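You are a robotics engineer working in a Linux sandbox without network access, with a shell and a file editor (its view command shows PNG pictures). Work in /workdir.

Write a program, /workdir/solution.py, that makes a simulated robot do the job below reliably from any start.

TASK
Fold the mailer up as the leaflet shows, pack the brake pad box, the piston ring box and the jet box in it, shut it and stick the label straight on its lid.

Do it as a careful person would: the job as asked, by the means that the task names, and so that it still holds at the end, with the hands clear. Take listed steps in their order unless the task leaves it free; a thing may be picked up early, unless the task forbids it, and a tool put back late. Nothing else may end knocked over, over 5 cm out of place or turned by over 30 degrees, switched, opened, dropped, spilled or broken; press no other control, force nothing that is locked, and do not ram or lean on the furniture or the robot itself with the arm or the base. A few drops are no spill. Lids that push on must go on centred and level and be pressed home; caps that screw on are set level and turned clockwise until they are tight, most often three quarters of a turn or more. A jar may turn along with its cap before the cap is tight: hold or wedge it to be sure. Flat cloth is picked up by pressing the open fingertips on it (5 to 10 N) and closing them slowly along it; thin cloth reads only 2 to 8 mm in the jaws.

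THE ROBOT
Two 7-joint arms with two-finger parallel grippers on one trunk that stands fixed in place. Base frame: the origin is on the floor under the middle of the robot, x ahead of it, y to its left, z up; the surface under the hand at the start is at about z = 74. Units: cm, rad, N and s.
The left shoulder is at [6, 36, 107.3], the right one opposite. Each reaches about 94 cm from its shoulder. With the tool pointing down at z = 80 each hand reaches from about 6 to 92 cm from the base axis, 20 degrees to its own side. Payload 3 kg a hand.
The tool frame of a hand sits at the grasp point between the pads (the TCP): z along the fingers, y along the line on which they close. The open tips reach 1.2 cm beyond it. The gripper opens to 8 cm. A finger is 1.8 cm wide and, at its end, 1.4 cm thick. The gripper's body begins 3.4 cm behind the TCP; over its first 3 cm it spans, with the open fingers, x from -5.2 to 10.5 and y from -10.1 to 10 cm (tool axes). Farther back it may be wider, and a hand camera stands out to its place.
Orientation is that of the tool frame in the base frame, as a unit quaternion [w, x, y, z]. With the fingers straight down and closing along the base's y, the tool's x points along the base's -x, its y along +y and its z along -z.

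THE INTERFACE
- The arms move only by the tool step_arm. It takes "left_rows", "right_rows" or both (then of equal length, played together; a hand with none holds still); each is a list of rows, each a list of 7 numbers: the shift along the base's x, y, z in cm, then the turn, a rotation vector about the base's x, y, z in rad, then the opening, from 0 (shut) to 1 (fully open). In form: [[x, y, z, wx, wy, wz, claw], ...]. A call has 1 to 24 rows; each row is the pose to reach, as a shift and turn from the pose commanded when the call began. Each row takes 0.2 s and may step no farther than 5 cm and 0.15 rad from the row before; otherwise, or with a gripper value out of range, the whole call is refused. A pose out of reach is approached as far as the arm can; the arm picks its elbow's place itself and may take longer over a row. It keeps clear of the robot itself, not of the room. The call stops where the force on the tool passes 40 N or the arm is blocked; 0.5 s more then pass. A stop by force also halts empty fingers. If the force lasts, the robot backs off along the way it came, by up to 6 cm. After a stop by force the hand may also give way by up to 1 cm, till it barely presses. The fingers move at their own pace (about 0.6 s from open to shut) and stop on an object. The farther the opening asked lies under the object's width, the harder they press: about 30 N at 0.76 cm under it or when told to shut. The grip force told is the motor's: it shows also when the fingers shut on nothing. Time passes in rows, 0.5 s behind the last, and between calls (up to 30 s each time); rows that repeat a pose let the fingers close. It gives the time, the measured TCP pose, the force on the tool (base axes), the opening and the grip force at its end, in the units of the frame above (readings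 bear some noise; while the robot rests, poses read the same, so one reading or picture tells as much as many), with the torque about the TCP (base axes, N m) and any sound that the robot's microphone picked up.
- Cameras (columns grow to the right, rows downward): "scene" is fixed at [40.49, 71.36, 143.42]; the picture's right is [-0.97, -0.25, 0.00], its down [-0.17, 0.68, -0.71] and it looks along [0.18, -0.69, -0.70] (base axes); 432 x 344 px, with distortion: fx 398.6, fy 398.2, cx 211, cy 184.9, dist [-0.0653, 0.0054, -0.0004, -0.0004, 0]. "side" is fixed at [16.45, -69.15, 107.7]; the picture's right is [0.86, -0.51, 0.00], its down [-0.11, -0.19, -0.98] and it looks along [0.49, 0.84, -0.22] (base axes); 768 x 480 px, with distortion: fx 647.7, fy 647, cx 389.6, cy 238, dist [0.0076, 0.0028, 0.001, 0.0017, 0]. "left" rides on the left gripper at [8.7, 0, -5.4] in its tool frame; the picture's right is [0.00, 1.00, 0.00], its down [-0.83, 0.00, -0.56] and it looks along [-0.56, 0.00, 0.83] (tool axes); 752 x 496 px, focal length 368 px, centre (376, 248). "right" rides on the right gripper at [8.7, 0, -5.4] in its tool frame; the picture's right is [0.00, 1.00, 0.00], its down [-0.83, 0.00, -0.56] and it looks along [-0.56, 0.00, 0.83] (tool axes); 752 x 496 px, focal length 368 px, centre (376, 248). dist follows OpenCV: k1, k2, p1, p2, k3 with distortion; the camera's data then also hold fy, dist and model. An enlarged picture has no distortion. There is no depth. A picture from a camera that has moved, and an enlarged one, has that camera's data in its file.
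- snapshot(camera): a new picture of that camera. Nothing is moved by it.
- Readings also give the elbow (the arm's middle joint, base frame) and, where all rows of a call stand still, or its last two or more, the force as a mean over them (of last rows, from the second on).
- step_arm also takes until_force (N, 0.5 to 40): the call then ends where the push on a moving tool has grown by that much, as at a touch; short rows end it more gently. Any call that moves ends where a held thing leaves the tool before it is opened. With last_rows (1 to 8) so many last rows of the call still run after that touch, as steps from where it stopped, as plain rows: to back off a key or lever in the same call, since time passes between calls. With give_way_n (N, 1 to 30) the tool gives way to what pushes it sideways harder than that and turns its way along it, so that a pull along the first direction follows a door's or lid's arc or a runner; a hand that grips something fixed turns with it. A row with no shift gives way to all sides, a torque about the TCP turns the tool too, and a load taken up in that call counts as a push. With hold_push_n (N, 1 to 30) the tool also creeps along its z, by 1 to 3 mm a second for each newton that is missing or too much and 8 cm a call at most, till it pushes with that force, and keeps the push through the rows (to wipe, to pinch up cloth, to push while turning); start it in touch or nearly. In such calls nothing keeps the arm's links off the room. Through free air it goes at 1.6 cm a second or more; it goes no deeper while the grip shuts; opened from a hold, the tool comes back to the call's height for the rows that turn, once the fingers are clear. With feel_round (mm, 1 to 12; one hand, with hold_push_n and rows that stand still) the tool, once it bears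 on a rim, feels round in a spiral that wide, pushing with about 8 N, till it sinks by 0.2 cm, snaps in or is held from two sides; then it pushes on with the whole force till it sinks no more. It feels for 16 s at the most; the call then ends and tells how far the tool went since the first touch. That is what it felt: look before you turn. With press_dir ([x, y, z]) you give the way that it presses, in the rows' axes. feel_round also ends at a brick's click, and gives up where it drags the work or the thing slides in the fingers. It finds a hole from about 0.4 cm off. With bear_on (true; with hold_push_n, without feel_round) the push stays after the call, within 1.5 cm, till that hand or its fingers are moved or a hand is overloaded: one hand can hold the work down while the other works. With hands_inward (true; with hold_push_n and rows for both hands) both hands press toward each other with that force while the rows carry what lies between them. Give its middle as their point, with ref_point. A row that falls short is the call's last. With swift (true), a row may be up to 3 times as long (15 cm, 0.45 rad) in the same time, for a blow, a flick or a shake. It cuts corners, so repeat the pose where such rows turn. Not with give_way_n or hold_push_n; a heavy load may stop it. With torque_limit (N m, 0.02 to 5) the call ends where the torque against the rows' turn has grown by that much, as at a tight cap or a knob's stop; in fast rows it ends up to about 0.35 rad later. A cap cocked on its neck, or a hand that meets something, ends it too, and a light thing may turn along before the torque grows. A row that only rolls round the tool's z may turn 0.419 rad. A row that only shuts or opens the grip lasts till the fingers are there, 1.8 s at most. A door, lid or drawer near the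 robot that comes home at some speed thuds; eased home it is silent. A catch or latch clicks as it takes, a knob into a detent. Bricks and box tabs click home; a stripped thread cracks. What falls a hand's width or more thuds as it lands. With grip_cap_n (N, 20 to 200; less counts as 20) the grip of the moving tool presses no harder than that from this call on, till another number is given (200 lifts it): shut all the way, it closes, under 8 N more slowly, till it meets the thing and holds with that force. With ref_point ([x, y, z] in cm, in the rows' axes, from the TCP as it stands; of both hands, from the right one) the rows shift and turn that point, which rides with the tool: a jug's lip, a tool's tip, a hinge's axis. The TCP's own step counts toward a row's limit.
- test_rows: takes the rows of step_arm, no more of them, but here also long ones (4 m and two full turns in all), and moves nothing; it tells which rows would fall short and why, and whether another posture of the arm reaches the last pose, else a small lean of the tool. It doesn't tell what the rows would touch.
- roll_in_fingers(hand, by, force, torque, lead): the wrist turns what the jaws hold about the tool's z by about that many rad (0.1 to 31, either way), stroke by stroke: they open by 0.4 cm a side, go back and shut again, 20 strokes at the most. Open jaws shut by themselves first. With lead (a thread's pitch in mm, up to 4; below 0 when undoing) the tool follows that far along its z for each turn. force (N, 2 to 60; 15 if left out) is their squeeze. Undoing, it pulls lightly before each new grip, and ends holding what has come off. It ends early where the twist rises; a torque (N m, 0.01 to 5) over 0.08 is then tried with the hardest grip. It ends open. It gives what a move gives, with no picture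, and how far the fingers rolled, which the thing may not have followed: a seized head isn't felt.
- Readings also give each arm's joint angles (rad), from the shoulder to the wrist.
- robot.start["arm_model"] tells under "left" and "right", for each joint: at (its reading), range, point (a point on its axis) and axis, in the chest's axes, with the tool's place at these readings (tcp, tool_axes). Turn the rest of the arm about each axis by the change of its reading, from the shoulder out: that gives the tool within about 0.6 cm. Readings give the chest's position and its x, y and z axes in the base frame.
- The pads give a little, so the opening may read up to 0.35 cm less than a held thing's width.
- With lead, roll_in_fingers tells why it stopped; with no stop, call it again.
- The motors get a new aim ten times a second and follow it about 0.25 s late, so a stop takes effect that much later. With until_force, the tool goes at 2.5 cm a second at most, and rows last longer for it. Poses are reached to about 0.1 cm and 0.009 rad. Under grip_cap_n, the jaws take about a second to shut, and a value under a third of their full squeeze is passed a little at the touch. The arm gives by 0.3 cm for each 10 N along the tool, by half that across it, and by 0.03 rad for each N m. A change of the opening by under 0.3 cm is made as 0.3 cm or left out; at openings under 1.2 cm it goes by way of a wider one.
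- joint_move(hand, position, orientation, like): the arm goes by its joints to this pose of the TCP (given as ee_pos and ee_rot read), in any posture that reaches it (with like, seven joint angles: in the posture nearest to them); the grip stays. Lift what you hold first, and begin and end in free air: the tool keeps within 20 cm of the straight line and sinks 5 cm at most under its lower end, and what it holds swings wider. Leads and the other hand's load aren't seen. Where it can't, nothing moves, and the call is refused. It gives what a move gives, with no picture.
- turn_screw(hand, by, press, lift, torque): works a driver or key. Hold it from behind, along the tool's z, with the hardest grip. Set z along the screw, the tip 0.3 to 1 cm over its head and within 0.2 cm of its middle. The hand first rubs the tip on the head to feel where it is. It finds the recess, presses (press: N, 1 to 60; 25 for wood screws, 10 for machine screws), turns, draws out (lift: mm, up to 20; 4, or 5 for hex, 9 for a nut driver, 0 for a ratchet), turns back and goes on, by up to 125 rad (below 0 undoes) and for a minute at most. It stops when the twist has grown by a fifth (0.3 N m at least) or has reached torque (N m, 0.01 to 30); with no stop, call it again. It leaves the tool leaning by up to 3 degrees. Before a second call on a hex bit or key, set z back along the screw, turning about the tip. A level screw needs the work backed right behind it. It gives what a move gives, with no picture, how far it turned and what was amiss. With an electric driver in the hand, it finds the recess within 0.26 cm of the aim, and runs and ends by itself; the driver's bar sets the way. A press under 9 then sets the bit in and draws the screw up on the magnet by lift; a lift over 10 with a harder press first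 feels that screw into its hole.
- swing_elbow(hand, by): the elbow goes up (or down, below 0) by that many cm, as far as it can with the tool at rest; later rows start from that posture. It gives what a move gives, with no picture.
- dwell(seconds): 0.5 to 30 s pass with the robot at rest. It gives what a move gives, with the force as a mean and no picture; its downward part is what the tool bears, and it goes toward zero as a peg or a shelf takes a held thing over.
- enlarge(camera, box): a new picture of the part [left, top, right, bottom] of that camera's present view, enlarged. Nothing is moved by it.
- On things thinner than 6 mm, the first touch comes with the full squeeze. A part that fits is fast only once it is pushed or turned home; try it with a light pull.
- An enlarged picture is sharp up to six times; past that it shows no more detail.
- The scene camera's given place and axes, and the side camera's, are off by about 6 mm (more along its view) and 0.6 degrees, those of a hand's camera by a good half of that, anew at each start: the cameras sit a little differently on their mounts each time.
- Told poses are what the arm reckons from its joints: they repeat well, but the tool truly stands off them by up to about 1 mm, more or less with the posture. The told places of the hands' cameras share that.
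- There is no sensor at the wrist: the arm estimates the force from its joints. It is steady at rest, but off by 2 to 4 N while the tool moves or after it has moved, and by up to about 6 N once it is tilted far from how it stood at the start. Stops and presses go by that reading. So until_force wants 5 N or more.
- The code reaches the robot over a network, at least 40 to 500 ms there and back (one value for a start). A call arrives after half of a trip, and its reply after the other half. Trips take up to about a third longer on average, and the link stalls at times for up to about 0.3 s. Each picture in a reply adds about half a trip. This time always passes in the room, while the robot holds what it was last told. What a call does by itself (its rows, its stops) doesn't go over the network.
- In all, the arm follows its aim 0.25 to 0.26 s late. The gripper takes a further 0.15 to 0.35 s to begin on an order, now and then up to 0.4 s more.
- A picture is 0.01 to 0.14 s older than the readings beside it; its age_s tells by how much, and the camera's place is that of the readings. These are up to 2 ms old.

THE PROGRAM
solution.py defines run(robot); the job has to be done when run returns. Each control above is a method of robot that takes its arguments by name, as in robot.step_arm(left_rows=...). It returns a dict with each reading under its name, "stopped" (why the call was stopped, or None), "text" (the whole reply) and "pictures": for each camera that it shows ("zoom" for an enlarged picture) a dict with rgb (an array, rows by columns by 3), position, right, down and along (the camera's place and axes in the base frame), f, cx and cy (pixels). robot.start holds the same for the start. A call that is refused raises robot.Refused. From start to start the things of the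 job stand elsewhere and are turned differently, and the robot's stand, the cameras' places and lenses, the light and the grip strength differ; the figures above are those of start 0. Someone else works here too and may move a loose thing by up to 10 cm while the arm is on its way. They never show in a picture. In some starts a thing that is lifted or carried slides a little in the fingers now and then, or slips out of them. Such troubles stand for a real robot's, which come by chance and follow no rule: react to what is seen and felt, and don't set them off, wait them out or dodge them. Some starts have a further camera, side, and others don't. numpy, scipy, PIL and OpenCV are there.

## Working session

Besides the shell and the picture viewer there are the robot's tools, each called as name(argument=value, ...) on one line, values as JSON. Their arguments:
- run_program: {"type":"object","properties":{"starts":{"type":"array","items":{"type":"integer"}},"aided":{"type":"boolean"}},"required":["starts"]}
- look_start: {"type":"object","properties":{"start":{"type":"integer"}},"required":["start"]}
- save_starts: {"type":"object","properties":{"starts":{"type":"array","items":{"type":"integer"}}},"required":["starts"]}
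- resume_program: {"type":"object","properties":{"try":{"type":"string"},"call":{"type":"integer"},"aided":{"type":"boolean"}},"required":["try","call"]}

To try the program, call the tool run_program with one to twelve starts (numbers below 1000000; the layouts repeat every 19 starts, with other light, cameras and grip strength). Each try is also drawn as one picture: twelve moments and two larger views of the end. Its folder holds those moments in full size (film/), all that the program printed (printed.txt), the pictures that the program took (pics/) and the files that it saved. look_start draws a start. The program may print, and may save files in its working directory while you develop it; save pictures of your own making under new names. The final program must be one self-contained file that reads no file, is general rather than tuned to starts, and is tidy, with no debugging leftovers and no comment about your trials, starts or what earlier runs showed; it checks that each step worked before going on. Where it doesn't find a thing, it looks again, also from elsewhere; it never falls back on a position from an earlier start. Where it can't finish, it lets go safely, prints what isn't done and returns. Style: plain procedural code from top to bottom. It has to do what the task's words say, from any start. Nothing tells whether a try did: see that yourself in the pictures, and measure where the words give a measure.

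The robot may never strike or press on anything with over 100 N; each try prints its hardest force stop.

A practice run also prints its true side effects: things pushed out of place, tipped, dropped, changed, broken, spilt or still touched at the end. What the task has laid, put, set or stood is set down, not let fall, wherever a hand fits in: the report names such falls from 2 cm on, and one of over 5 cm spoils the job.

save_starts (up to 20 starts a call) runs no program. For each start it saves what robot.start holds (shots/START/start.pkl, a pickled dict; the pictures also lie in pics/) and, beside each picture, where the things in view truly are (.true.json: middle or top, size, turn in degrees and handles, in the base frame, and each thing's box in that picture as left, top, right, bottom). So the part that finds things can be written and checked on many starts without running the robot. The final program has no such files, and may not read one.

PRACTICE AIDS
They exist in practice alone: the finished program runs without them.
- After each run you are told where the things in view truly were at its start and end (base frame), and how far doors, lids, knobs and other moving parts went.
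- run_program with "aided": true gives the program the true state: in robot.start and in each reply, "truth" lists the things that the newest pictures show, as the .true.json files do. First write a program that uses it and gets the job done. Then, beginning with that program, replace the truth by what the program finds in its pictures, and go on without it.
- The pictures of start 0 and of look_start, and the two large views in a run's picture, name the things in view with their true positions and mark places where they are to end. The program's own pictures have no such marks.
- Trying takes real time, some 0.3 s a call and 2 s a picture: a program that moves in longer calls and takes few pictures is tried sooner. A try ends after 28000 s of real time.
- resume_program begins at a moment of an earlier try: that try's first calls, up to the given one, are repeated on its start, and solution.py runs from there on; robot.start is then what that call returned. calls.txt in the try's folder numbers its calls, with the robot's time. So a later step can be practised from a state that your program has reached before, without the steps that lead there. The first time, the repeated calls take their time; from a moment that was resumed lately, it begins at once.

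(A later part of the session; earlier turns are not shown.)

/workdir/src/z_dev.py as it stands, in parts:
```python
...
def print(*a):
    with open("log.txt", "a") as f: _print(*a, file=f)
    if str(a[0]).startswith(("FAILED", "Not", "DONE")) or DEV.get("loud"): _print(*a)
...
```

View /workdir/runs/120_start167/film.png

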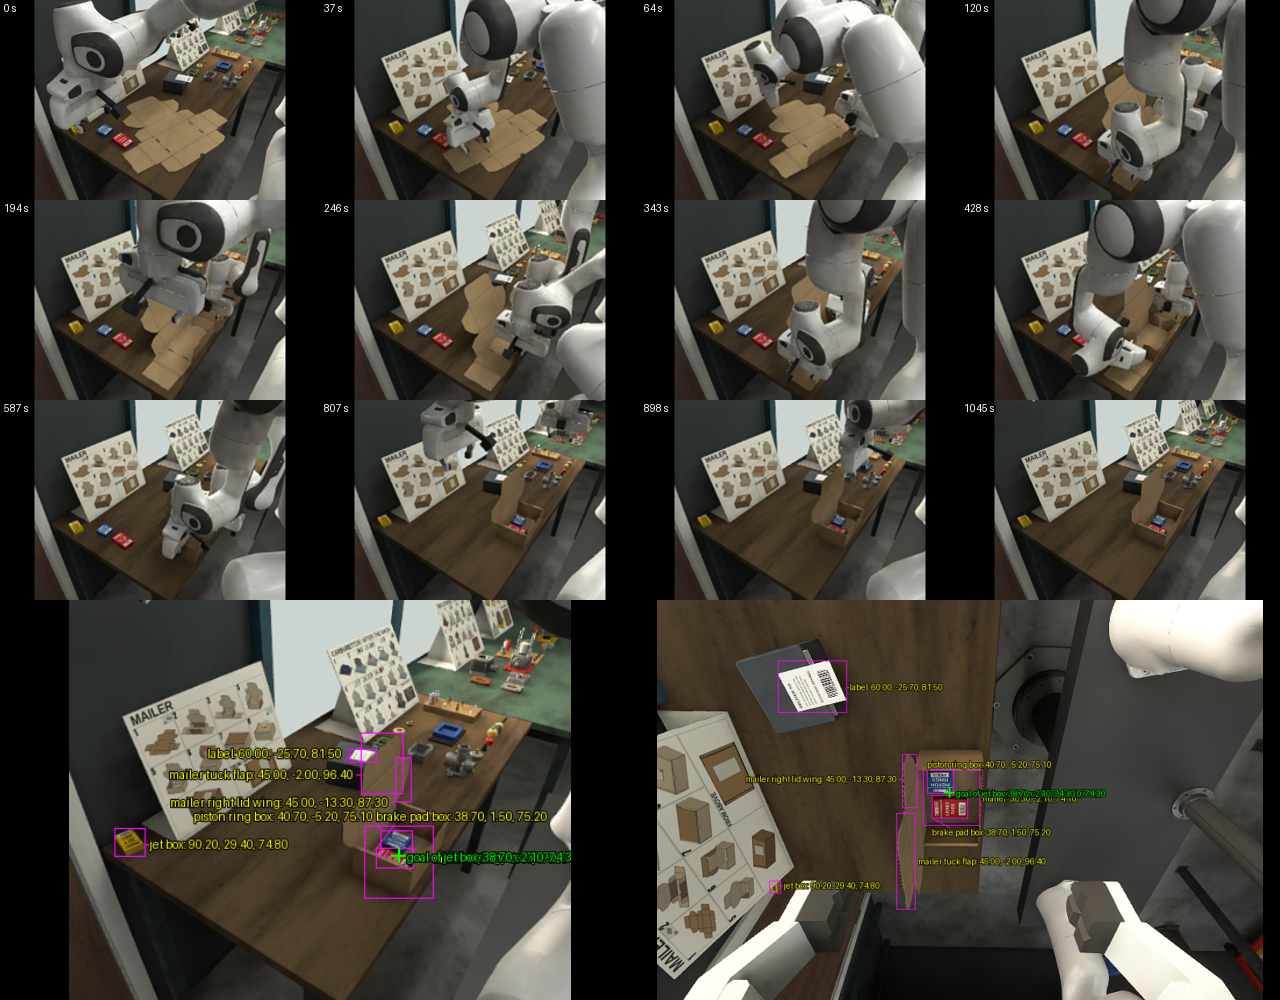

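```bash
cd /workdir && awk 'NR>=290' runs/120_start167/calls.txt | awk '{printf "%s:%s:%s ", $1,$2,substr($4,1,4)} END{print ""}' ; ls runs/120_start167/pics | grep png | tail -50 | tr '\n' ' '; echo; tail -32 runs/120_start168/calls.txt | awk '{printf "%s:%s:%s ", $1,$2,substr($4,1,4)} END{print ""}'; cat src/c_motion.py
```

```text
290:685.0:step 291:688.3:step 292:691.7:step 293:694.1:step 294:697.6:step 295:698.4:step 296:699.7:step 297:701.8:step 298:703.8:step 299:705.2:step 300:705.3:snap 301:708.0:step 302:708.2:snap 303:712.8:step 304:717.3:step 305:718.1:step 306:721.5:step 307:722.7:step 308:724.9:dwel 309:726.7:step 310:729.0:step 311:732.2:step 312:732.4:snap 313:735.1:step 314:735.3:snap 315:740.7:step 316:744.4:step 317:745.5:step 318:747.7:dwel 319:749.3:step 320:751.5:step 321:755.0:step 322:755.1:snap 323:758.5:step 324:758.6:snap 325:764.7:step 326:768.5:step 327:770.3:step 328:772.5:dwel 329:774.3:step 330:776.7:step 331:780.7:step 332:780.9:snap 333:784.3:step 334:784.4:snap 335:789.6:step 336:793.2:step 337:795.0:step 338:797.2:dwel 339:798.9:step 340:801.2:step 341:804.5:step 342:804.6:snap 343:807.2:step 344:807.3:snap 345:813.3:step 346:816.9:step 347:818.0:step 348:820.1:dwel 349:821.8:step 350:824.0:step 351:827.4:step 352:827.5:snap 353:830.9:step 354:831.0:snap 355:836.4:step 356:840.4:step 357:841.6:step 358:843.7:dwel 359:846.3:step 360:848.6:step 361:851.9:step 362:852.0:snap 363:855.3:step 364:855.5:snap 365:860.6:step 366:864.2:step 367:866.0:step 368:868.1:dwel 369:869.8:step 370:872.1:step 371:875.3:step 372:875.4:snap 373:878.2:step 374:878.3:snap 375:883.7:step 376:887.5:step 377:888.5:step 378:890.6:dwel 379:892.3:step 380:894.5:step 381:897.8:step 382:897.9:snap 383:900.5:step 384:900.6:snap 385:905.9:step 386:909.4:step 387:910.6:step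 388:912.8:dwel 389:914.6:step 390:916.8:step 391:920.2:step 392:920.3:snap 393:922.9:step 394:923.1:snap 395:928.5:step 396:932.2:step 397:933.2:step 398:935.3:dwel 399:937.2:step 400:939.6:step 401:943.0:step 402:943.1:snap 403:945.9:step 404:946.0:snap 405:951.4:step 406:955.1:step 407:956.6:step 408:958.7:dwel 409:960.6:step 410:962.8:step 411:966.2:step 412:966.3:snap 413:969.7:step 414:969.8:snap 415:975.8:step 416:979.3:step 417:980.3:step 418:982.5:dwel 419:984.5:step 420:986.7:step 421:990.1:step 422:990.3:snap 423:993.7:step 424:993.8:snap 425:999.0:step 426:1002.5:step 427:1003.7:step 428:1005.9:dwel 429:1007.5:step 430:1010.5:step 431:1014.5:step 432:1014.7:snap 433:1018.0:step 434:1018.2:snap 435:1023.5:step 436:1027.0:step 437:1028.8:step 438:1030.9:dwel 439:1032.8:step 440:1035.2:step 441:1036.4:step 442:1038.4:step 443:1040.0:step 444:1041.1:step 445:1042.9:step 446:1044.5:step 
018_right.png 021_right.png 026_right.png 030_right.png 035_right.png 084_right.png 095_left.png 143_right.png 169_right.png 198_left.png 213_right.png 256_left.png 287_right.png 292_right.png 299_left.png 301_left.png 303_left.png 305_left.png 323_left.png 325_left.png 327_left.png 329_left.png 345_left.png 347_left.png 358_left.png 360_left.png 368_left.png 370_left.png 379_left.png 381_left.png 389_left.png 392_left.png 400_left.png 402_left.png 411_left.png 413_left.png 421_left.png 423_left.png 432_left.png 434_left.png 442_left.png 444_left.png 452_left.png 455_left.png 463_left.png 465_left.png 473_left.png 475_left.png 484_left.png 486_left.png 
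212:517.1:step 213:519.0:step 214:520.5:step 215:521.5:step 216:526.2:step 217:527.6:step 218:529.9:step 219:534.5:step 220:536.4:step 221:536.5:snap 222:540.6:step 223:542.1:step 224:544.3:step 225:546.5:step 226:551.2:step 227:553.0:step 228:555.1:step 229:563.7:dwel 230:567.4:step 231:569.2:step 232:570.3:step 233:575.0:step 234:576.8:step 235:579.5:step 236:584.8:step 237:585.8:step 238:587.3:step 239:589.1:step 240:590.8:step 241:592.5:step 242:594.3:step 243:595.9:step 


# ---------------------------------------------------------------- moving

class Failed(Exception):
    """A step could not be finished."""


state = {}
aim, jaws, pins = {}, {}, {}


def measured(hand):
    w, x, y, z = state["reply"][NAME[hand] + "_ee_rot"]
    return pose(state["reply"][NAME[hand] + "_ee_pos"], Rotation.from_quat([x, y, z, w]).as_matrix())


def opening(hand):
    return state["reply"][NAME[hand] + "_opening"]


def begin(robot):
    state.update(robot=robot, reply=robot.dwell(seconds=0.5), sounds="", jolts=0)
    for hand in (LEFT, RIGHT):
        aim[hand], jaws[hand] = measured(hand), min(8.0, opening(hand))


def wait(seconds):
    state["reply"] = state["robot"].dwell(seconds=seconds)
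    state["sounds"] += state["reply"]["text"]


def plan_rows(ways, step, spin):
    """Cut the hands' ways, lists of poses or of (pose, jaw width), into equally many short rows."""
    stops = {}
    for hand, way in ways.items():
        stops[hand] = [(aim[hand], jaws[hand])]
        for stop in way if isinstance(way, list) else [way]:
            target, width = stop if isinstance(stop, tuple) else (stop, stops[hand][-1][1])
            stops[hand].append((stops[hand][-1][0] if target is None else target, width))
    longest = max(map(len, stops.values()))
    rows = {hand: [] for hand in ways}
    for i in range(1, longest):
        legs = {hand: (way[min(i, len(way)) - 1], way[min(i, len(way) - 1)]) for hand, way in stops.items()}
        sizes = [4 * np.linalg.norm(difference(between(a[0], b[0], k / 4), between(a[0], b[0], (k + 1) / 4)), axis=1)
                 / (step, spin) for a, b in legs.values() for k in range(4)]
        count = max(1, int(np.ceil(np.max(sizes) - 1e-6)))
        for hand, (a, b) in legs.items():
            rows[hand] += [(between(a[0], b[0], (k + 1) / count), b[1]) for k in range(count)]
    return rows


def relative_rows(hand, rows):
    return [[*map(float, np.concatenate(difference(aim[hand], target))), float(np.clip(width / 8, 0, 1))]
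            for target, width in rows]


def send(rows, **options):
    state["reply"] = state["robot"].step_arm(
        **{NAME[hand] + "_rows": relative_rows(hand, rows[hand]) for hand in rows}, **options)
    state["sounds"] += state["reply"]["text"]
    return state["reply"]["stopped"] or ""


def pushing(hand):
    """The options of a move in which a hand keeps pushing down, and goes on with that afterwards."""
    return {"hold_push_n": pins[hand], "press_dir": [0, 0, -1], "bear_on": True}


def still_pressing(hand):
    return NAME[hand] + "_still pressing with" in state["reply"]


def bear_down(hand):
    """Make a hand push down and stay so; a stop of either hand ends a push, so it may have to be asked again."""
    for _ in range(4):
        send({hand: [(aim[hand], jaws[hand])] * 6}, **pushing(hand))
        if still_pressing(hand):
            return
        aim[hand] = measured(hand)
    raise Failed("a hand could not keep the work pressed down")


def move(ways, step=4.0, spin=0.13, slack=1.2, carrying=False, **options):
    """Move one hand or both along their ways. False where something stopped them or they fell short.

    A jolt to a hand that only holds the work stops the other too, which then goes on.
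    """
    rows = plan_rows(ways, step, spin)
    done, patience = 0, state["jolts"] + 2
    while done < len(next(iter(rows.values()))):
        part = {hand: rows[hand][done:done + min(24, int(2.6 / spin))] for hand in rows}
        stopped = send(part, **options)
        row = re.search(r"row (\d+)", stopped)
        count = min(int(row.group(1)) if row else 24, len(next(iter(part.values()))))
        short = False
        for hand in part:
            aim[hand], jaws[hand] = part[hand][count - 1]
            off, askew = np.linalg.norm(difference(aim[hand], measured(hand)), axis=1)
            if stopped or off > slack or askew > slack / 10:
                aim[hand], short = measured(hand), True
        jolted = False
        for hand in {LEFT, RIGHT} - set(part):
            if NAME[hand] + " hand" in stopped:
                aim[hand], jolted = measured(hand), True
            if hand in pins and (stopped or not still_pressing(hand)):
                aim[hand] = measured(hand)
                bear_down(hand)
        state["jolts"] += jolted
        harmless = jolted or "held thing" in stopped and not carrying
        if short and (not harmless or state["jolts"] > patience):
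            return False
        done += count
        if short:
            bridges = plan_rows({hand: part[hand][count - 1] for hand in part}, step, spin)
            rows = {hand: rows[hand][:done] + bridges[hand] + rows[hand][done:] for hand in rows}
    return True


def go(ways, **options):
    if not move(ways, **options):
        raise Failed("a hand could not go its way")


def by_joints(hand, target):
    """Go to a pose in free air by the joints, in the arm's plainest posture with its elbow up."""
    x, y = target[:2, 3] - SHOULDER * (1, hand)
    heading = -hand * np.arctan2(y, x)
    turned = Rotation.from_matrix(target[:3, :3]).as_quat()
    arms("before")
    state["reply"] = state["robot"].joint_move(
        hand=NAME[hand], position=target[:3, 3].tolist(), orientation=np.roll(turned, 1).tolist(),
        like=[heading, -0.5, 0, 2.6, 0, 0.9, heading - hand * attitude(target)[2]])
    aim[hand] = measured(hand)
    arms("by joints")


def park(hand):
    return in_box(tool((-2, 27 * hand, 34), -Z, hand * Y)), 8


def unwind(hand, leeway=1.0):
    """Where an arm's elbow has swung far round on its way, take the free hand aside and bring the elbow back up."""
    if not -1.1 < state["reply"][NAME[hand] + "_joint angles"][2] / leeway < 0.7:
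        move({hand: park(hand)})
        by_joints(hand, park(hand)[0])


def go_park(*hands):
    move({hand: park(hand) for hand in hands})
    for hand in hands:
        unwind(hand, 0.4)


def travel(hand, target, width):
    """Bring a free hand to a pose in the air; where a joint runs into its end, go on by the joints."""
    unwind(hand)
    if move({hand: (target, width)}):
        return
    if state["reply"]["stopped"]:
        raise Failed("a hand met something on its way")
    by_joints(hand, target)
    go({hand: (target, width)})


def set_jaws(hand, width, **options):
    move({hand: [(None, width)] * 2}, **options)


def look(hand):
    return make_view(hand, state["robot"].snapshot(camera=NAME[hand])["pictures"][NAME[hand]])
```

```bash
cd /workdir && cat probe.py && cp probe.py solution.py && ls -d runs/*_start{15,34,53,110,129,148,16,35,54,111,130,149} 2>/dev/null | while read d; do echo $d $(ls $d | grep -c ck_); done | tr '\n' ';'
```

```text
import numpy as np, cv2
def run(robot):
    t = robot.start["text"]
    print(" | ".join(l for l in t.split("\n") if not l.startswith(("chest", "truth", "left_wrist", "right_wrist", "left_ee_rot", "right_ee_rot", "left_elbow", "right_elbow")))[:900])
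    ims = [cv2.resize(robot.snapshot(camera=c)["pictures"][c]["rgb"], (640, 420)) for c in ("left", "right", "scene", "side")]
    cv2.imwrite("p.jpg", np.vstack([np.hstack(ims[:2]), np.hstack(ims[2:])])[:, :, ::-1])
runs/051_start34 12;runs/051_start35 7;runs/058_start16 13;runs/059_start16 15;runs/060_start16 26;runs/061_start16 13;runs/067_start15 12;runs/067_start16 99;runs/068_start15 62;runs/069_start15 66;runs/075_start54 109;runs/076_start53 63;runs/079_start53 32;runs/080_start53 108;runs/092_start110 0;runs/092_start111 0;runs/093_start110 90;runs/097_start110 10;runs/099_start129 0;runs/099_start130 0;runs/100_start130 0;runs/101_start129 0;runs/102_start130 0;runs/103_start129 0;runs/104_start110 0;runs/108_start148 0;runs/108_start149 0;
```

resume_program(try="120_start167", call=316, aided=true)

```text
start 167: the program ran to its end; ended at 745 s after 4 calls; force stops 1, the hardest at 40 N; side effects: none; picture: runs/121_start167/film.png
truly, at the start (base frame, cm): mailer middle [43.2, 6.8, 74.1], turned -109.0 degrees; brake pad box middle [60.4, 23.3, 74.9], turned -96.0 degrees; mailer inside top [43.6, 6.7, 74.3], turned -109.0 degrees; piston ring box middle [70.8, 23.2, 74.8], turned -87.0 degrees; jet box middle [82.4, 29.2, 74.8], turned 73.0 degrees; label middle [60.0, -25.7, 81.5], turned -76.0 degrees; label feeder middle [63.9, -24.7, 77.7], turned -76.0 degrees; mailer left inner wall middle [50.0, 26.8, 74.1], turned to 0.0 degrees (shut 90.0, open 0.0); mailer right lid wing middle [57.8, -10.2, 74.1], turned to 0.0 degrees (shut 90.0, open 0.0); mailer left wall top middle [48.7, 23.2, 74.1], turned to 0.0 degrees (shut 90.0, open 0.0); mailer left outer wall middle [47.5, 19.5, 74.1], turned to 0.0 degrees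 (shut 90.0, open 0.0); mailer tuck flap middle [70.1, -2.3, 74.1], turned to -0.0 degrees (shut 90.0, open 0.0); mailer left front ear middle [38.1, 21.5, 74.1], turned to -0.0 degrees (shut 90.0, open 0.0); mailer right back ear middle [48.3, -7.9, 74.1], turned to 0.0 degrees (shut 90.0, open 0.0); mailer lid middle [61.4, 0.6, 74.1], turned to -0.0 degrees (shut 90.0, open 0.0); mailer leaflet middle [87.6, 2.0, 88.5], turned -90.0 degrees
truly, at the end (base frame, cm): mailer middle [38.3, -2.1, 74.1], turned -89.0 degrees; brake pad box middle [38.7, 1.5, 75.2], turned -89.0 degrees; mailer inside top [38.7, -2.1, 74.3], turned -89.0 degrees; piston ring box middle [40.7, -5.2, 75.1], turned 2.0 degrees; jet box middle [90.2, 29.4, 74.8], turned 75.0 degrees; label middle [60.0, -25.7, 81.5], turned -76.0 degrees; mailer right lid wing middle [45.0, -13.3, 87.3], turned to -1.1 degrees (shut 90.0, open 0.0); mailer leaflet middle [87.6, 2.0, 88.5], turned -90.0 degrees; mailer tuck flap middle [45.0, -2.0, 96.4], turned to 0.0 degrees (shut 90.0, open 0.0); mailer right wall top middle [38.5, -11.6, 81.3], turned to 89.5 degrees (shut 90.0, open 0.0); mailer right outer wall middle [38.5, -11.9, 77.7], turned to 89.6 degrees (shut 90.0, open 0.0); mailer lid middle [44.7, -2.0, 87.2], turned to -1.1 degrees (shut 90.0, open 0.0); mailer front wall middle [32.2, -2.2, 77.7], turned to 90.0 degrees (shut 90.0, open 0.0); label feeder middle [63.9, -24.7, 77.7], turned -76.0 degrees; mailer back wall middle [44.5, -2.0, 77.7], turned to 89.4 degrees (shut 90.0, open 0.0); mailer left lid wing middle [44.6, 9.4, 87.3], turned to -1.0 degrees (shut 90.0, open 0.0)
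truly, parts that move: mailer left inner wall turns from 90 (shut) to 0 (open) degrees: 0 at the start, 0 to 110.2 on the way, 90 at the end; mailer right lid wing turns from 90 (shut) to 0 (open) degrees: 0 at the start, -4.7 to 0.1 on the way, -1.1 at the end; mailer left wall top turns from 90 (shut) to 0 (open) degrees: 0 at the start, -0.3 to 99.1 on the way, 89.5 at the end; mailer left outer wall turns from 90 (shut) to 0 (open) degrees: 0 at the start, -0.5 to 90.7 on the way, 89.6 at the end; mailer tuck flap turns from 90 (shut) to 0 (open) degrees: -0 at the start, -0 to 0.1 on the way, 0 at the end; mailer left front ear turns from 90 (shut) to 0 (open) degrees: -0 at the start, -41.1 to 172 on the way, 90 at the end; mailer right back ear turns from 90 (shut) to 0 (open) degrees: 0 at the start, 0 to 172 on the way, 89.8 at the end; mailer lid turns from 90 (shut) to 0 (open) degrees: -0 at the start, -6.8 to 2.4 on the way, -1.1 at the end
clock: 744.4 | left_ee_pos: [88.18, 29.53, 80.28] | left_contact_force: [0.2, -0.2, -1.3] | left_opening: 0.0 | left_finger_force: 0.1 | left_joint angles: [0.141, 1.07, -0.075, 1.283, 0.141, 0.29, -1.1] | right_ee_pos: [36.64, -29.02, 107.95] | right_contact_force: [0.1, -0.3, 1.2] | right_opening: 7.98 | right_finger_force: 0.0 | right_joint angles: [0.241, -0.771, -0.017, 2.735, -0.01, 1.173, -1.354] | left joints allow a turn about the tool's z of: [3.142, -3.665] | stops so far: 1, the hardest at 40 N | stopped in row 16 (left hand): the force on the tool passed its limit at 40 N (the readings are from after the stop); the commanded pose is now the measured one
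```

View /workdir/runs/120_start168/film.png

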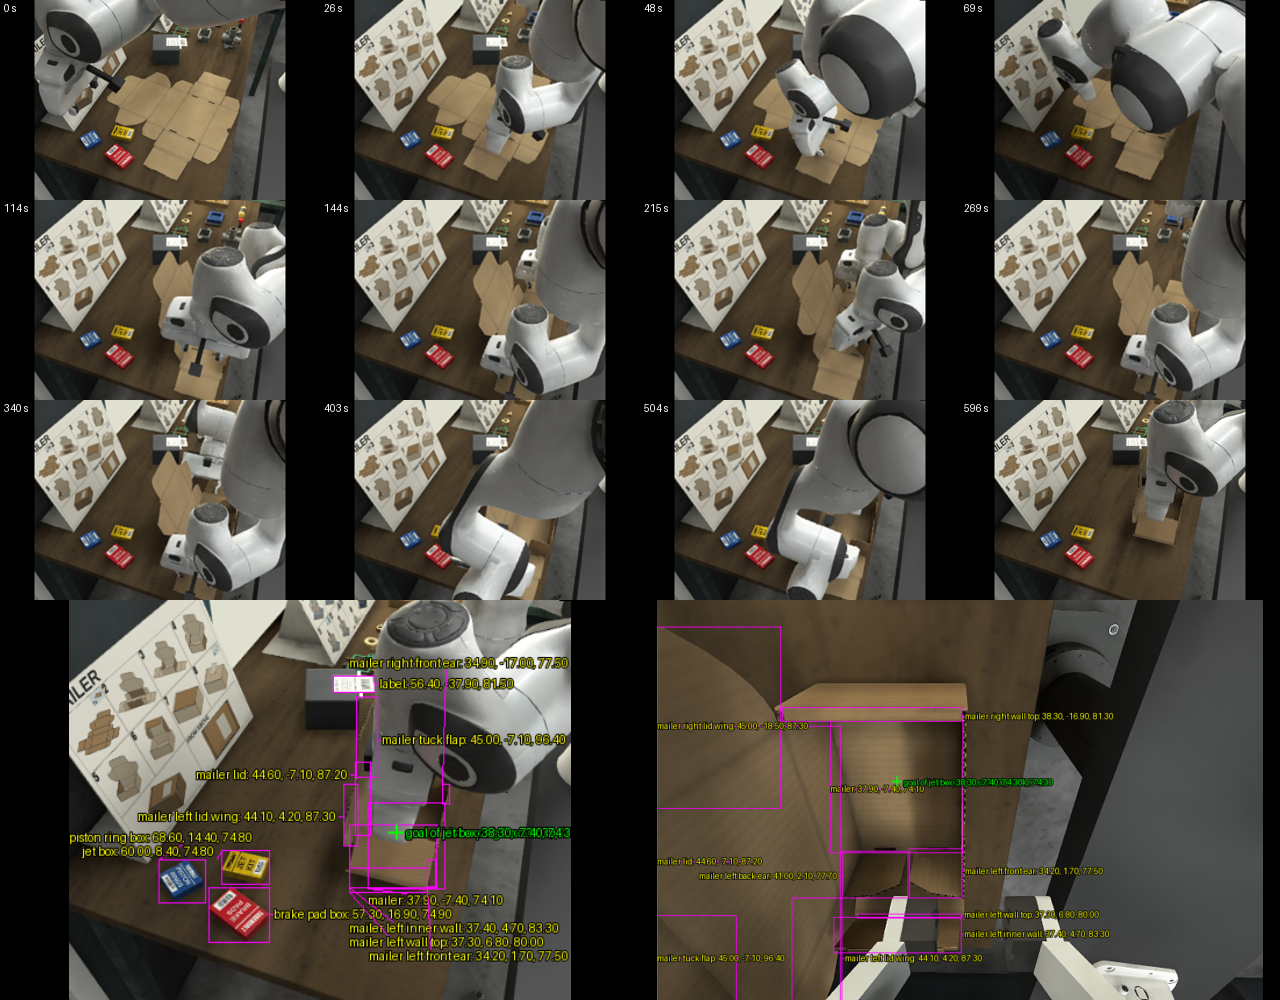

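View /workdir/runs/121_start167/p.jpg

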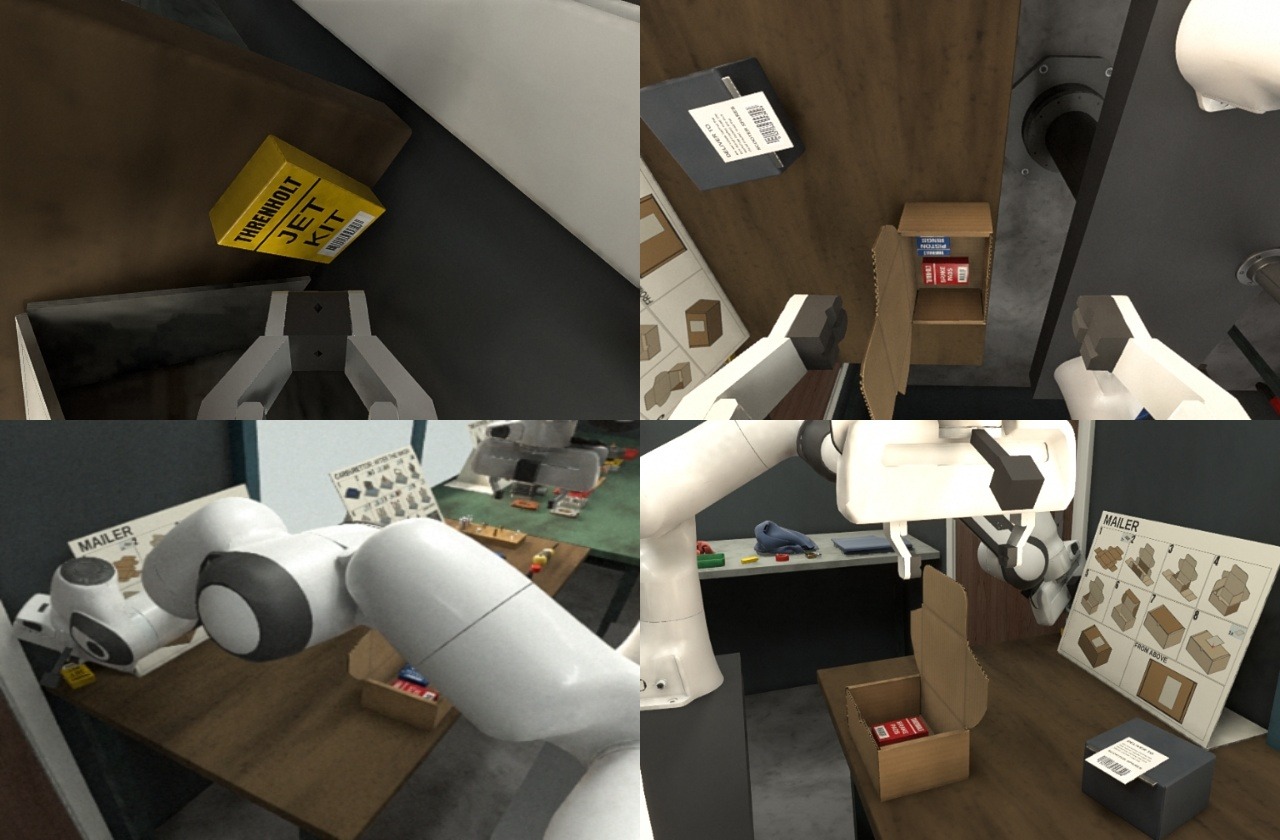

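```bash
cd /workdir && sed -n 440,576p src/d_fold.py; grep -n "def leave" -A14 src/d_fold.py; grep -n "def touch_down" -A16 src/d_fold.py
```

```text
        pin_side_wall(LEFT)
    release_front_ear(RIGHT)
    refind_side(RIGHT)


def fold_back_ears():
    fold_back_ear(RIGHT)
    release_back_wall(RIGHT)
    go({RIGHT: in_box(tool((1, -24, 18), -Z, -Y))})
    change_pin(RIGHT)
    fold_back_ear(LEFT)
    leave(RIGHT, (0, 0, 14))


def side_point(hand, outer, roll, along, inner):
    """A point on the outside of a side wall, measured from its top, with the outer wall and the roll at these angles."""
    first = np.interp(roll, (0, 100, 180), (0, 68, 90))
    folds = {("outer", hand): outer, ("top", hand): first, ("inner", hand): roll - first}
    if inner:
        return apply(panel_pose(("inner", hand), folds), (0, (17.61 + along) * hand, 0))
    return apply(panel_pose(("outer", hand), folds), (0, (16.92 - along) * hand, 0))


def leaning(hand, lean, tip, width, inner=False):
    """A hand that leans out to its side with its jaws across the side wall.

    tip is the end of the outer finger's pad, or with inner the far edge of the inner fingertip.
    """
    across = width / 2 + FINGER if inner else -width / 2
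    return in_box(tool(tip - 0.3 * X, (0, -hand * sin(lean), -cos(lean)), -X) @ shift(0, hand * across, -TIP)), width


def raise_side_wall(hand):
    """Tip the box with the other hand, get a finger under the side wall, stand it up and begin the roll."""
    refind_side(hand)
    level = aim[-hand]
    tipped = in_box(turn(X, 6 * hand, vec(0, -14.7 * hand, 0))) @ inverse(job["box"]) @ level
    under = leaning(hand, 45, vec(0, 22.9 * hand, 1.7), 8)[0]
    outside = shift(*(2.5 * hand * job["box"][:3, 1])) @ under
    go({hand: [shift(0, 0, 14) @ outside, shift(0, 0, 3) @ outside]})
    go({-hand: tipped}, spin=0.03)
    go({hand: [outside, under]}, step=0.8)
    way = []
    for outer in range(12, 91, 6):
        sunk = np.interp(outer, (12, 40, 90), (2.0, 2.8, 3.3))
        edge = side_point(hand, outer, outer / 9, INNER_WALL, True)
        slant = min(45, 90 - outer * 10 / 9)
        way.append(leaning(hand, 45, edge - sunk * vec(0, hand * sin(slant), cos(slant)), 8))
    go({hand: way[:1], -hand: level}, step=0.5, spin=0.03)
    go({hand: way[1:]}, step=0.8)
    bend = [leaning(hand, 45, side_point(hand, 90, roll, 3.3, True), 8) for roll in range(15, 41, 5)]
    go({hand: bend}, step=0.4)
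    wait(8)
    go({hand: bend[::-1] + way[:4:-1]})
    clear = aim[hand] @ shift(0, 0, -5)
    go({hand: [clear] + [(clear @ shift(0, 4 * hand, 0), 0)] * 4})


def roll_pose(hand, roll):
    """The hand with one fingertip on the outer wall and one on the inner."""
    low = side_point(hand, 90, roll, np.interp(roll, (60, 100, 170), (1.2, 2.8, 3.5)), False)
    high = side_point(hand, 90, roll, np.interp(roll, (60, 100, 170), (2.2, 3.0, 3.5)), True)
    span = high - low
    return leaning(hand, np.degrees(np.arctan2(span[2], -hand * span[1])), low, np.linalg.norm(span))


def roll_side_wall(hand):
    def push(outer, roll, width):
        return leaning(hand, 45, side_point(hand, outer, roll, 3.5, True), width, inner=True)

    go({hand: push(32, 20, 0)})
    go({hand: [push(outer, 20, 0) for outer in range(35, 91, 5)] + [push(90, roll, 0) for roll in (26, 32, 38)]}, step=0.6)
    go({hand: [push(90, 38, width) for width in (1.5, 1.5, 2, 2.5, 3, 3.5, 4, 4.5, 4.5, 4.5)]})
    note("opened", pic=False)
    go({hand: [roll_pose(hand, roll) for roll in range(60, 141, 5)]}, step=0.4, spin=0.05)
    note("140")


def astride_wall(hand, lean, reach):
    """The hand astride a rolled wall, its inner fingertip this far inside the wall's outer face."""
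    off = 2.4 * sin(max(0, -lean))
    return leaning(hand, lean, vec(0.3, (HALF_WIDTH + CARD / 2 + off) * hand, 3.4), reach + off)


def rock_wall(hand):
    """Close on the wall with the inner finger rising, so that the tabs ride over the base, then rock them down."""
    closing = ((-10, 2.9), (-10, 2.4), (-7.7, 1.9), (-5, 1.5), (0, 0.9))
    go({hand: [astride_wall(hand, *stop) for stop in closing for _ in range(3)]}, step=0.3, spin=0.04)
    tab("closed", hand)
    grip = inverse(job["box"]) @ aim[hand]
    inward = shift(0, 0, -0.35) @ turn(X, 13 * hand, vec(0, (HALF_WIDTH + CARD / 2) * hand, 4.6))
    go({hand: in_box(inward @ grip)}, step=0.3, spin=0.03)
    tab("inward", hand)


def lock_side_wall(hand):
    """Work the tabs into their slots and press the wall home with the palm; False where the jaws find no wall."""
    go({hand: astride_wall(hand, 5, 3.2)}, step=0.3, spin=0.04)
    state["sounds"] = ""
    for attempt in range(5):
        rock_wall(hand)
        if opening(hand) < 1.1 and "click" not in state["sounds"]:
            return False
        if attempt or "click" in state["sounds"]:
            over = astride_wall(hand, 0, 1.0)[0]
            go({hand: [(None, 1.8)] * 3 + [over]}, spin=0.05)
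            move({hand: shift(0, 0, -1.4) @ over}, step=0.1, until_force=18)
            depth = measured(hand)[2, 3] - TIP - job["box"][2, 3]
            tab("pressed %.2f" % depth, hand)
            go({hand: over})
            if depth < (3.05 if state["sounds"].count("click") >= 2 else 2.78):
                return True
    raise Failed("a side wall did not lock")


def let_go_of_wall(hand):
    go({hand: [(None, 1.5), (None, 3.5), (None, 3.5)]})
    go({hand: shift(0, 0, 9) @ aim[hand]})
    aim[hand] = measured(hand)
    note("off", clicks=state["sounds"].count("click"))


def fold_side_wall(hand, layers):
    """Roll a side wall in while the other hand holds so many layers of the mailer; if that slid, grip anew and try again."""
    for _ in range(3):
        raise_side_wall(hand)
        roll_side_wall(hand)
        locked = lock_side_wall(hand)
        let_go_of_wall(hand)
        if locked:
            return
        unpinch(-hand)
        pinch(-hand, layers, "the mailer")
        move({hand: park(hand)})
        by_joints(hand, park(hand)[0])
    raise Failed("a side wall could not be raised")

84:def leave(hand, way):
85-    """Draw a hand off what it pressed on, and take up its measured place again."""
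86-    pins.pop(hand, None)
87-    go({hand: shift(*way) @ aim[hand]}, slack=2.5)
88-    aim[hand] = measured(hand)
89-
90-
91-def touch_down(hand, target, push):
92-    """Come down on a place until the fingers touch, and stay there with this push; False if nothing is there."""
93-    if not move({hand: shift(0, 0, 0.9) @ target}):
94-        return False
95-    aim[hand] = measured(hand)
96-    if move({hand: shift(0, 0, -1.1) @ target}, step=0.15, until_force=5):
97-        return False
98-    pins[hand] = push
91:def touch_down(hand, target, push):
92-    """Come down on a place until the fingers touch, and stay there with this push; False if nothing is there."""
93-    if not move({hand: shift(0, 0, 0.9) @ target}):
94-        return False
95-    aim[hand] = measured(hand)
96-    if move({hand: shift(0, 0, -1.1) @ target}, step=0.15, until_force=5):
97-        return False
98-    pins[hand] = push
99-    bear_down(hand)
100-    return True
101-
102-
103-def press_down(hand, target, push):
104-    if not touch_down(hand, target, push):
105-        raise Failed("the fingers did not find what they were to press on")
106-
107-
```

```bash
cd /workdir && awk 'NR>=160' runs/120_start168/calls.txt | awk '{printf "%s:%s:%s ", $1,$2,substr($4,1,4)} END{print ""}'; ls runs/120_start168/pics | grep png | tr '\n' ' '; ls runs/120_start168/film; grep -n "def refind_side" -A22 src/d_fold.py; grep -n "def slide_mailer" -A26 src/d_fold.py; grep -n "def within_reach" -A8 src/*.py; cat src/h_run.py
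```

```text
160:380.9:step 161:382.8:step 162:384.3:step 163:385.6:step 164:386.4:step 165:388.8:step 166:390.6:step 167:392.4:step 168:393.9:step 169:395.3:step 170:395.5:snap 171:400.2:step 172:403.3:step 173:405.2:step 174:409.9:step 175:413.1:step 176:416.8:dwel 177:420.6:step 178:427.1:step 179:429.4:step 180:435.3:step 181:436.7:step 182:438.2:step 183:438.3:snap 184:442.4:step 185:444.1:step 186:446.3:step 187:447.8:step 188:452.7:step 189:454.5:step 190:456.6:step 191:465.2:dwel 192:468.9:step 193:470.7:step 194:471.9:step 195:476.6:step 196:478.5:step 197:481.1:step 198:486.4:step 199:488.3:step 200:492.4:step 201:494.5:step 202:497.3:step 203:500.2:step 204:503.6:step 205:504.5:step 206:506.1:step 207:507.4:step 208:510.6:step 209:511.8:step 210:513.7:step 211:515.7:step 212:517.1:step 213:519.0:step 214:520.5:step 215:521.5:step 216:526.2:step 217:527.6:step 218:529.9:step 219:534.5:step 220:536.4:step 221:536.5:snap 222:540.6:step 223:542.1:step 224:544.3:step 225:546.5:step 226:551.2:step 227:553.0:step 228:555.1:step 229:563.7:dwel 230:567.4:step 231:569.2:step 232:570.3:step 233:575.0:step 234:576.8:step 235:579.5:step 236:584.8:step 237:585.8:step 238:587.3:step 239:589.1:step 240:590.8:step 241:592.5:step 242:594.3:step 243:595.9:step 
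000_left.png 000_right.png 000_scene.png 000_side.png 003_left.png 004_right.png 007_left.png 008_right.png 010_left.png 011_right.png 015_right.png 018_right.png 022_right.png 027_right.png 029_right.png 031_right.png 035_right.png 039_right.png 088_right.png 099_left.png 147_right.png 174_right.png 203_left.png 218_right.png 260_left.png 00_0s.png
01_26s.png
02_48s.png
03_69s.png
04_114s.png
05_144s.png
06_215s.png
07_269s.png
08_340s.png
09_403s.png
10_504s.png
11_596s.png
145:def refind_side(hand):
146-    """Take up the blank's true place from the outline of the side wall that still lies flat under this hand."""
147-    outline = side_outline(hand)
148-    for elsewhere in ((0, 0, 0), (0, 2 * hand, 6), (3, 4 * hand, 2)):
149-        travel(hand, shift(*elsewhere) @ view_pose(hand), 8)
150-        view = look(hand)
151-        frame, share = fit_flat([view], job["box"], outline)
152-        if share < 0.6:
153-            window = [(middle - 42, middle + 42) for middle in job["box"][:2, 3]]
154-            frame, _ = search_outline([view], outline, TABLE, window, 0.3, yaw_of(job["box"]) + np.arange(-20, 21, 2))
155-            frame, share = fit_flat([view], frame, outline)
156-        if share >= 0.6:
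157-            job["box"] = frame
158-            note("side", pic=False, share=share)
159-            return
160-    raise Failed("the blank was lost from sight")
161-
162-
163-def drag_spot(hand, lean):
164-    """The hand on the side wall; leaning back, it leaves the front wall to the other."""
165-    nearer = max(0, hand * yaw_of(inverse(job["edge"]) @ job["box"]))
166-    return in_box(tool((-2.5 + 0.12 * lean + 0.2 * nearer, 12.0 * hand, CARD + 1.3), (-sin(lean), 0, -cos(lean)), -X))
167-
418:def slide_mailer(hand, place):
419-    """Slide the mailer to a place with the hand that holds it."""
420-    go({hand: place @ inverse(job["box"]) @ aim[hand]}, step=0.8)
421-    job["box"] = place
422-
423-
424-def change_pin(hand):
425-    """Hold the blank down with this hand and free the other."""
426-    pin_side_wall(hand)
427-    leave(-hand, (0, 0, 14))
428-    refind_side(-hand)
429-
430-
431-def fold_front_ears():
432-    set_front_wall(LEFT)
433-    fold_front_ear(LEFT)
434-    release_front_ear(LEFT)
435-    change_pin(LEFT)
436-    fold_front_ear(RIGHT)
437-    if np.linalg.norm(job["place"][:2, 3] - job["box"][:2, 3]) > 0.6:
438-        leave(LEFT, (0, 0, 3))
439-        slide_mailer(RIGHT, job["place"])
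440-        pin_side_wall(LEFT)
441-    release_front_ear(RIGHT)
442-    refind_side(RIGHT)
443-
444-
src/d_fold.py:42:def within_reach(hand, place):
src/d_fold.py-43-    """Whether a hand that points down at this place is far enough from its shoulder for the elbow to bend so far."""
src/d_fold.py-44-    return np.linalg.norm(place[:2] - SHOULDER * (1, hand)) > 27
src/d_fold.py-45-
src/d_fold.py-46-
src/d_fold.py-47-def feeder_in(frame):
src/d_fold.py-48-    """Points that cover the label and its feeder from above, in this frame."""
src/d_fold.py-49-    parts = (((-1.85, -6, 0), (9.95, 6, 0)), ((-4.25, -3, 0), (0, 3, 0)))
src/d_fold.py-50-    return apply(inverse(frame), np.vstack([filled(job["label"], *part) for part in parts]))


# ---------------------------------------------------------------- the job

def fold_mailer():
    survey()
    locate_label()
    drag_to_edge()
    take_front_wall()
    crease_back_wall()
    fold_front_ears()
    fold_back_ears()
    fold_side_wall(RIGHT, 2)
    hold_front_wall(RIGHT)
    release_back_wall(LEFT)
    slide_back()
    fold_side_wall(LEFT, 1)
    make_room()
    let_go_of_front_wall(RIGHT)


def shut_mailer():
    move_mailer_in()
    fold_wings()
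    fold_flap(LEFT)
    release_wing(RIGHT)
    lower_lid(LEFT)
    push_lid_down(LEFT)
    go_park(LEFT)


def label_mailer():
    take_label()
    look_into_mailer(LEFT)
    go_park(LEFT)
    lay_label()
    press_label()
    check_label()


def let_go():
    """Set down a box that is still held, open the fingers and draw both hands clear."""
    pins.clear()
    for hand in (LEFT, RIGHT):
        aim[hand] = measured(hand)
    if jaws[LEFT] == 0 and opening(LEFT) > 3:
        set_down()
    for hand in (LEFT, RIGHT):
        set_jaws(hand, min(8, opening(hand) + 2))
        move({hand: aim[hand] @ shift(0, 0, -6)}, step=1.0)
        move({hand: shift(0, 0, 10) @ aim[hand]}, step=2.0)


def run(robot):
    begin(robot)
    left_to_do = ["folding the mailer", "packing the boxes", "shutting the lid", "sticking the label on"]
    try:
        fold_mailer()
        left_to_do.pop(0)
        pack()
        left_to_do.pop(0)
        shut_mailer()
        left_to_do.pop(0)
        label_mailer()
        print("The mailer is folded, packed, shut and labelled.")
    except (Failed, robot.Refused, ValueError) as trouble:
        print(f"Stopped because {trouble}. Not done: {', '.join(left_to_do)}.")
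        let_go()
```

```bash
cd /workdir && sed -i 's/\[:900\]/[:1400]/' probe.py && cp probe.py solution.py
```

```text
(no output)
```

resume_program(try="120_start168", call=237, aided=true)

```text
start 168: the program ran to its end; ended at 587 s after 4 calls; force stops 0; side effects: parcel front is still touched; parcel left side is still touched; parcel left inner is still touched; picture: runs/122_start168/film.png
truly, at the start (base frame, cm): mailer middle [40.5, -6.9, 74.1], turned -99.0 degrees; brake pad box middle [57.3, 16.9, 74.9], turned 71.0 degrees; mailer inside top [40.9, -7.0, 74.3], turned -99.0 degrees; piston ring box middle [68.6, 14.4, 74.8], turned 147.0 degrees; jet box middle [60.0, 8.4, 74.8], turned -85.0 degrees; label middle [56.4, -37.9, 81.5], turned -70.0 degrees; label feeder middle [60.2, -36.5, 77.7], turned -70.0 degrees; mailer right back ear middle [48.1, -20.5, 74.1], turned to 0.0 degrees (shut 90.0, open 0.0); mailer right lid wing middle [57.8, -21.1, 74.1], turned to 0.0 degrees (shut 90.0, open 0.0); mailer right inner wall middle [37.3, -27.8, 74.1], turned to 0.0 degrees (shut 90.0, open 0.0); mailer right wall top middle [37.9, -24.0, 74.1], turned to 0.0 degrees (shut 90.0, open 0.0); mailer right outer wall middle [38.5, -20.2, 74.1], turned to 0.0 degrees (shut 90.0, open 0.0); mailer left lid wing middle [61.3, 1.4, 74.1], turned to 0.0 degrees (shut 90.0, open 0.0); mailer left back ear middle [51.8, 3.7, 74.1], turned to 0.0 degrees (shut 90.0, open 0.0); mailer left inner wall middle [43.7, 13.9, 74.1], turned to 0.0 degrees (shut 90.0, open 0.0); mailer left wall top middle [43.1, 10.2, 74.1], turned to 0.0 degrees (shut 90.0, open 0.0)
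truly, at the end (base frame, cm): mailer middle [38.0, -7.5, 74.2], turned -88.0 degrees; brake pad box middle [57.3, 16.9, 74.9], turned 71.0 degrees; mailer inside top [38.4, -7.5, 74.3], turned -88.0 degrees; piston ring box middle [68.6, 14.4, 74.8], turned 147.0 degrees; jet box middle [60.0, 8.4, 74.8], turned -85.0 degrees; label middle [56.4, -37.9, 81.5], turned -70.0 degrees; mailer left wall top middle [37.6, 2.0, 81.2], turned to 98.9 degrees (shut 90.0, open 0.0); mailer left outer wall middle [37.6, 2.3, 77.7], turned to 90.4 degrees (shut 90.0, open 0.0); mailer left inner wall middle [37.7, -0.7, 78.5], turned to 39.1 degrees (shut 90.0, open 0.0); mailer left front ear middle [34.3, 1.7, 77.6], turned to 95.0 degrees (shut 90.0, open 0.0); mailer right inner wall middle [38.3, -16.6, 77.8], turned to 89.7 degrees (shut 90.0, open 0.0); mailer right wall top middle [38.3, -17.0, 81.3], turned to 89.7 degrees (shut 90.0, open 0.0); mailer right outer wall middle [38.3, -17.3, 77.7], turned to 89.6 degrees (shut 90.0, open 0.0); mailer front wall middle [31.8, -7.7, 77.7], turned to 90.3 degrees (shut 90.0, open 0.0); mailer right back ear middle [41.8, -16.8, 77.7], turned to 89.8 degrees (shut 90.0, open 0.0); mailer left lid wing middle [44.3, 4.1, 87.3], turned to -0.9 degrees (shut 90.0, open 0.0)
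truly, parts that move: mailer right back ear turns from 90 (shut) to 0 (open) degrees: 0 at the start, 0 to 172 on the way, 89.8 at the end; mailer right lid wing turns from 90 (shut) to 0 (open) degrees: 0 at the start, -4.8 to 0.2 on the way, -0.9 at the end; mailer right inner wall turns from 90 (shut) to 0 (open) degrees: 0 at the start, 0 to 109.1 on the way, 89.7 at the end; mailer right wall top turns from 90 (shut) to 0 (open) degrees: 0 at the start, -0.3 to 98 on the way, 89.7 at the end; mailer right outer wall turns from 90 (shut) to 0 (open) degrees: 0 at the start, -0.6 to 90.8 on the way, 89.6 at the end; mailer left lid wing turns from 90 (shut) to 0 (open) degrees: 0 at the start, -5.2 to 1 on the way, -0.9 at the end; mailer left back ear turns from 90 (shut) to 0 (open) degrees: 0 at the start, 0 to 172 on the way, 93.3 at the end; mailer left inner wall turns from 90 (shut) to 0 (open) degrees: 0 at the start, 0 to 39.2 on the way, 39.1 at the end
clock: 585.8 | left_ee_pos: [37.45, 1.35, 79.71] | left_contact_force: [-0.3, 2.5, 0.9] | left_opening: 3.04 | left_finger_force: 4.0 | left_joint angles: [1.065, 0.356, -0.126, 2.475, 1.227, 0.209, -0.204] | left hand out of reach, approached as far as the arm can: row 2 (row 2: the arm would meet the other arm; short by 0.3 cm and 0.07 rad) | right_ee_pos: [32.07, -14.53, 79.5] | right_contact_force: [-0.2, -3.2, 0.9] | right_opening: 0.27 | right_finger_force: 27.2 | right_joint angles: [1.4, 0.183, -0.55, 2.857, 0.616, 0.164, -1.36] | left joints allow a turn about the tool's z of: [0.0, -2.269]
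```

```bash
cd /workdir && cat kin.py | head -50; python3 - <<'E'
import glob,numpy as np
np.set_printoptions(precision=2,suppress=True,linewidth=200)
for f in sorted(glob.glob('runs/*/joints.txt')):
    rn=int(f[5:8])
    if rn<67: continue
    rows=[l.split() for l in open(f)]
    sel=[r for r in rows if r[1] in('rock_wall',)]
    best=None
    for r in sel:
        v=np.array(r[2:],float); L,R=v[:14],v[14:]
        if abs(R[9]-79.5)<0.4 and L[9]<80 and abs(L[8]-R[8]-16.5)<2.5 and R[7]<L[7]-3: best=(L,R)
    if best: print(f[5:-11],'L',best[0][:7],best[0][7:9],'R',best[1][:7],best[1][7:9])
E
```

```text
# offline kinematics (dev only)
import pickle, numpy as np, cv2
from scipy.spatial.transform import Rotation
_S=pickle.load(open('shots/0/start.pkl','rb'))
ARM={}
for h,n in ((1,'left'),(-1,'right')):
    m=_S['arm_model'][n]; T=np.eye(4); T[:3,:3]=np.array(m['tool_axes']).T; T[:3,3]=np.array(m['tcp'])+(0,0,107.3)
    u,_,vt=np.linalg.svd(T[:3,:3]); T[:3,:3]=u@vt
    ax=np.array(m['axis']); ax/=np.linalg.norm(ax,axis=1,keepdims=True)
    ARM[h]=dict(at=np.array(m['at']),rng=np.array(m['range']),p=np.array(m['point'])+(0,0,107.3),ax=ax,T=T)
def fk(h,q):
    A=ARM[h]; R=np.eye(3); t=np.zeros(3); P=[]; W=[]
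    for i in range(7):
        P.append(R@A['p'][i]+t); W.append(R@A['ax'][i])
        r=cv2.Rodrigues(A['ax'][i]*(q[i]-A['at'][i]))[0]; t=t+R@(A['p'][i]-r@A['p'][i]); R=R@r
    T=np.eye(4); T[:3,:3]=R@A['T'][:3,:3]; T[:3,3]=R@A['T'][:3,3]+t
    return T,np.array(P),np.array(W)
def ik(h,q,G,its=6,pull=0.25):
    A=ARM[h]; lo,hi=A['rng'].T; q=q.copy()
    for k in range(its+25):
        T,P,W=fk(h,q); e=np.r_[(G[:3,3]-T[:3,3])/20,cv2.Rodrigues(G[:3,:3]@T[:3,:3].T)[0][:,0]]
        if k>=its and np.abs(e).max()<2e-3: break
        J=np.vstack([np.cross(W,T[:3,3]-P).T/20,W.T])
        g=-0.3*np.array([0,0,q[2],0,0.3*q[4],0,0])+(np.clip(0.35-(q-lo),0,1)**2-np.clip(0.35-(hi-q),0,1)**2)*12
        free=np.ones(7)
        for _ in range(3):
            Jf=J*free; Ji=Jf.T@np.linalg.inv(Jf@Jf.T+2e-4*np.eye(6)); d=Ji@e
            if k<its: d=d+np.clip(pull*(np.diag(free)-Ji@Jf)@g,-.05,.05)
            d*=min(1,0.25/(np.abs(d).max()+1e-9))
            bad=((q+d<lo)&(q<lo+1e-6))|((q+d>hi)&(q>hi-1e-6))
            if not (bad&(free>0)).any(): break
            free[bad]=0
        q=np.clip(q+d,lo,hi)
    return q,np.abs(e).max()*20
def seg(a,b,n): return a+(b-a)*np.linspace(0,1,n)[:,None]
def spheres(h,q):
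    T,P,W=fk(h,q); tcp,(x,y,z)=T[:3,3],T[:3,:3].T; p7=tcp-21.1*z
    parts=[(seg(P[1],P[2],5),7),(seg(P[2],P[3],2),7),(seg(P[3],P[4],8),7),(seg(P[4],p7,2),6.5),(seg(p7-4*z,tcp-11*z,4),5.5)]
    return np.vstack([np.c_[p,np.full(len(p),r)] for p,r in parts])
def hand_pts(T):
    pts=[(x,y,z) for x in(-3,3) for y in (-10.1,-5,0,5,10.1) for z in(-3.4,-10)]+[(x,y,z) for x in (7,10.5) for y in(-2.2,2.2) for z in(-3.6,-7.4)]+[(-5.2,0,-4.5),(0,0,1.2)]
    return np.array(pts)@T[:3,:3].T+T[:3,3]
def arm_gap(qs):
    S={h:spheres(h,qs[h]) for h in qs}; H={h:np.c_[hand_pts(fk(h,qs[h])[0]),np.zeros(30)] for h in qs}
    def gap(a,b): return (np.linalg.norm(a[:,None,:3]-b[None,:,:3],axis=2)-a[:,None,3]-b[None,:,3]).min()
    return min(gap(S[1],S[-1]),gap(S[1],H[-1]),gap(H[1],S[-1]))
def platform_gap(h,q):
    T=fk(h,q)[0]; p=hand_pts(T); s=spheres(h,q)[7:]
    d=lambda p: np.hypot((p[:,0]-15).clip(0),(p[:,2]-74).clip(0))+np.maximum(p[:,0]-15,p[:,2]-74).clip(None,0)
    return min(d(p).min(),(d(s)-s[:,3]).min())
```

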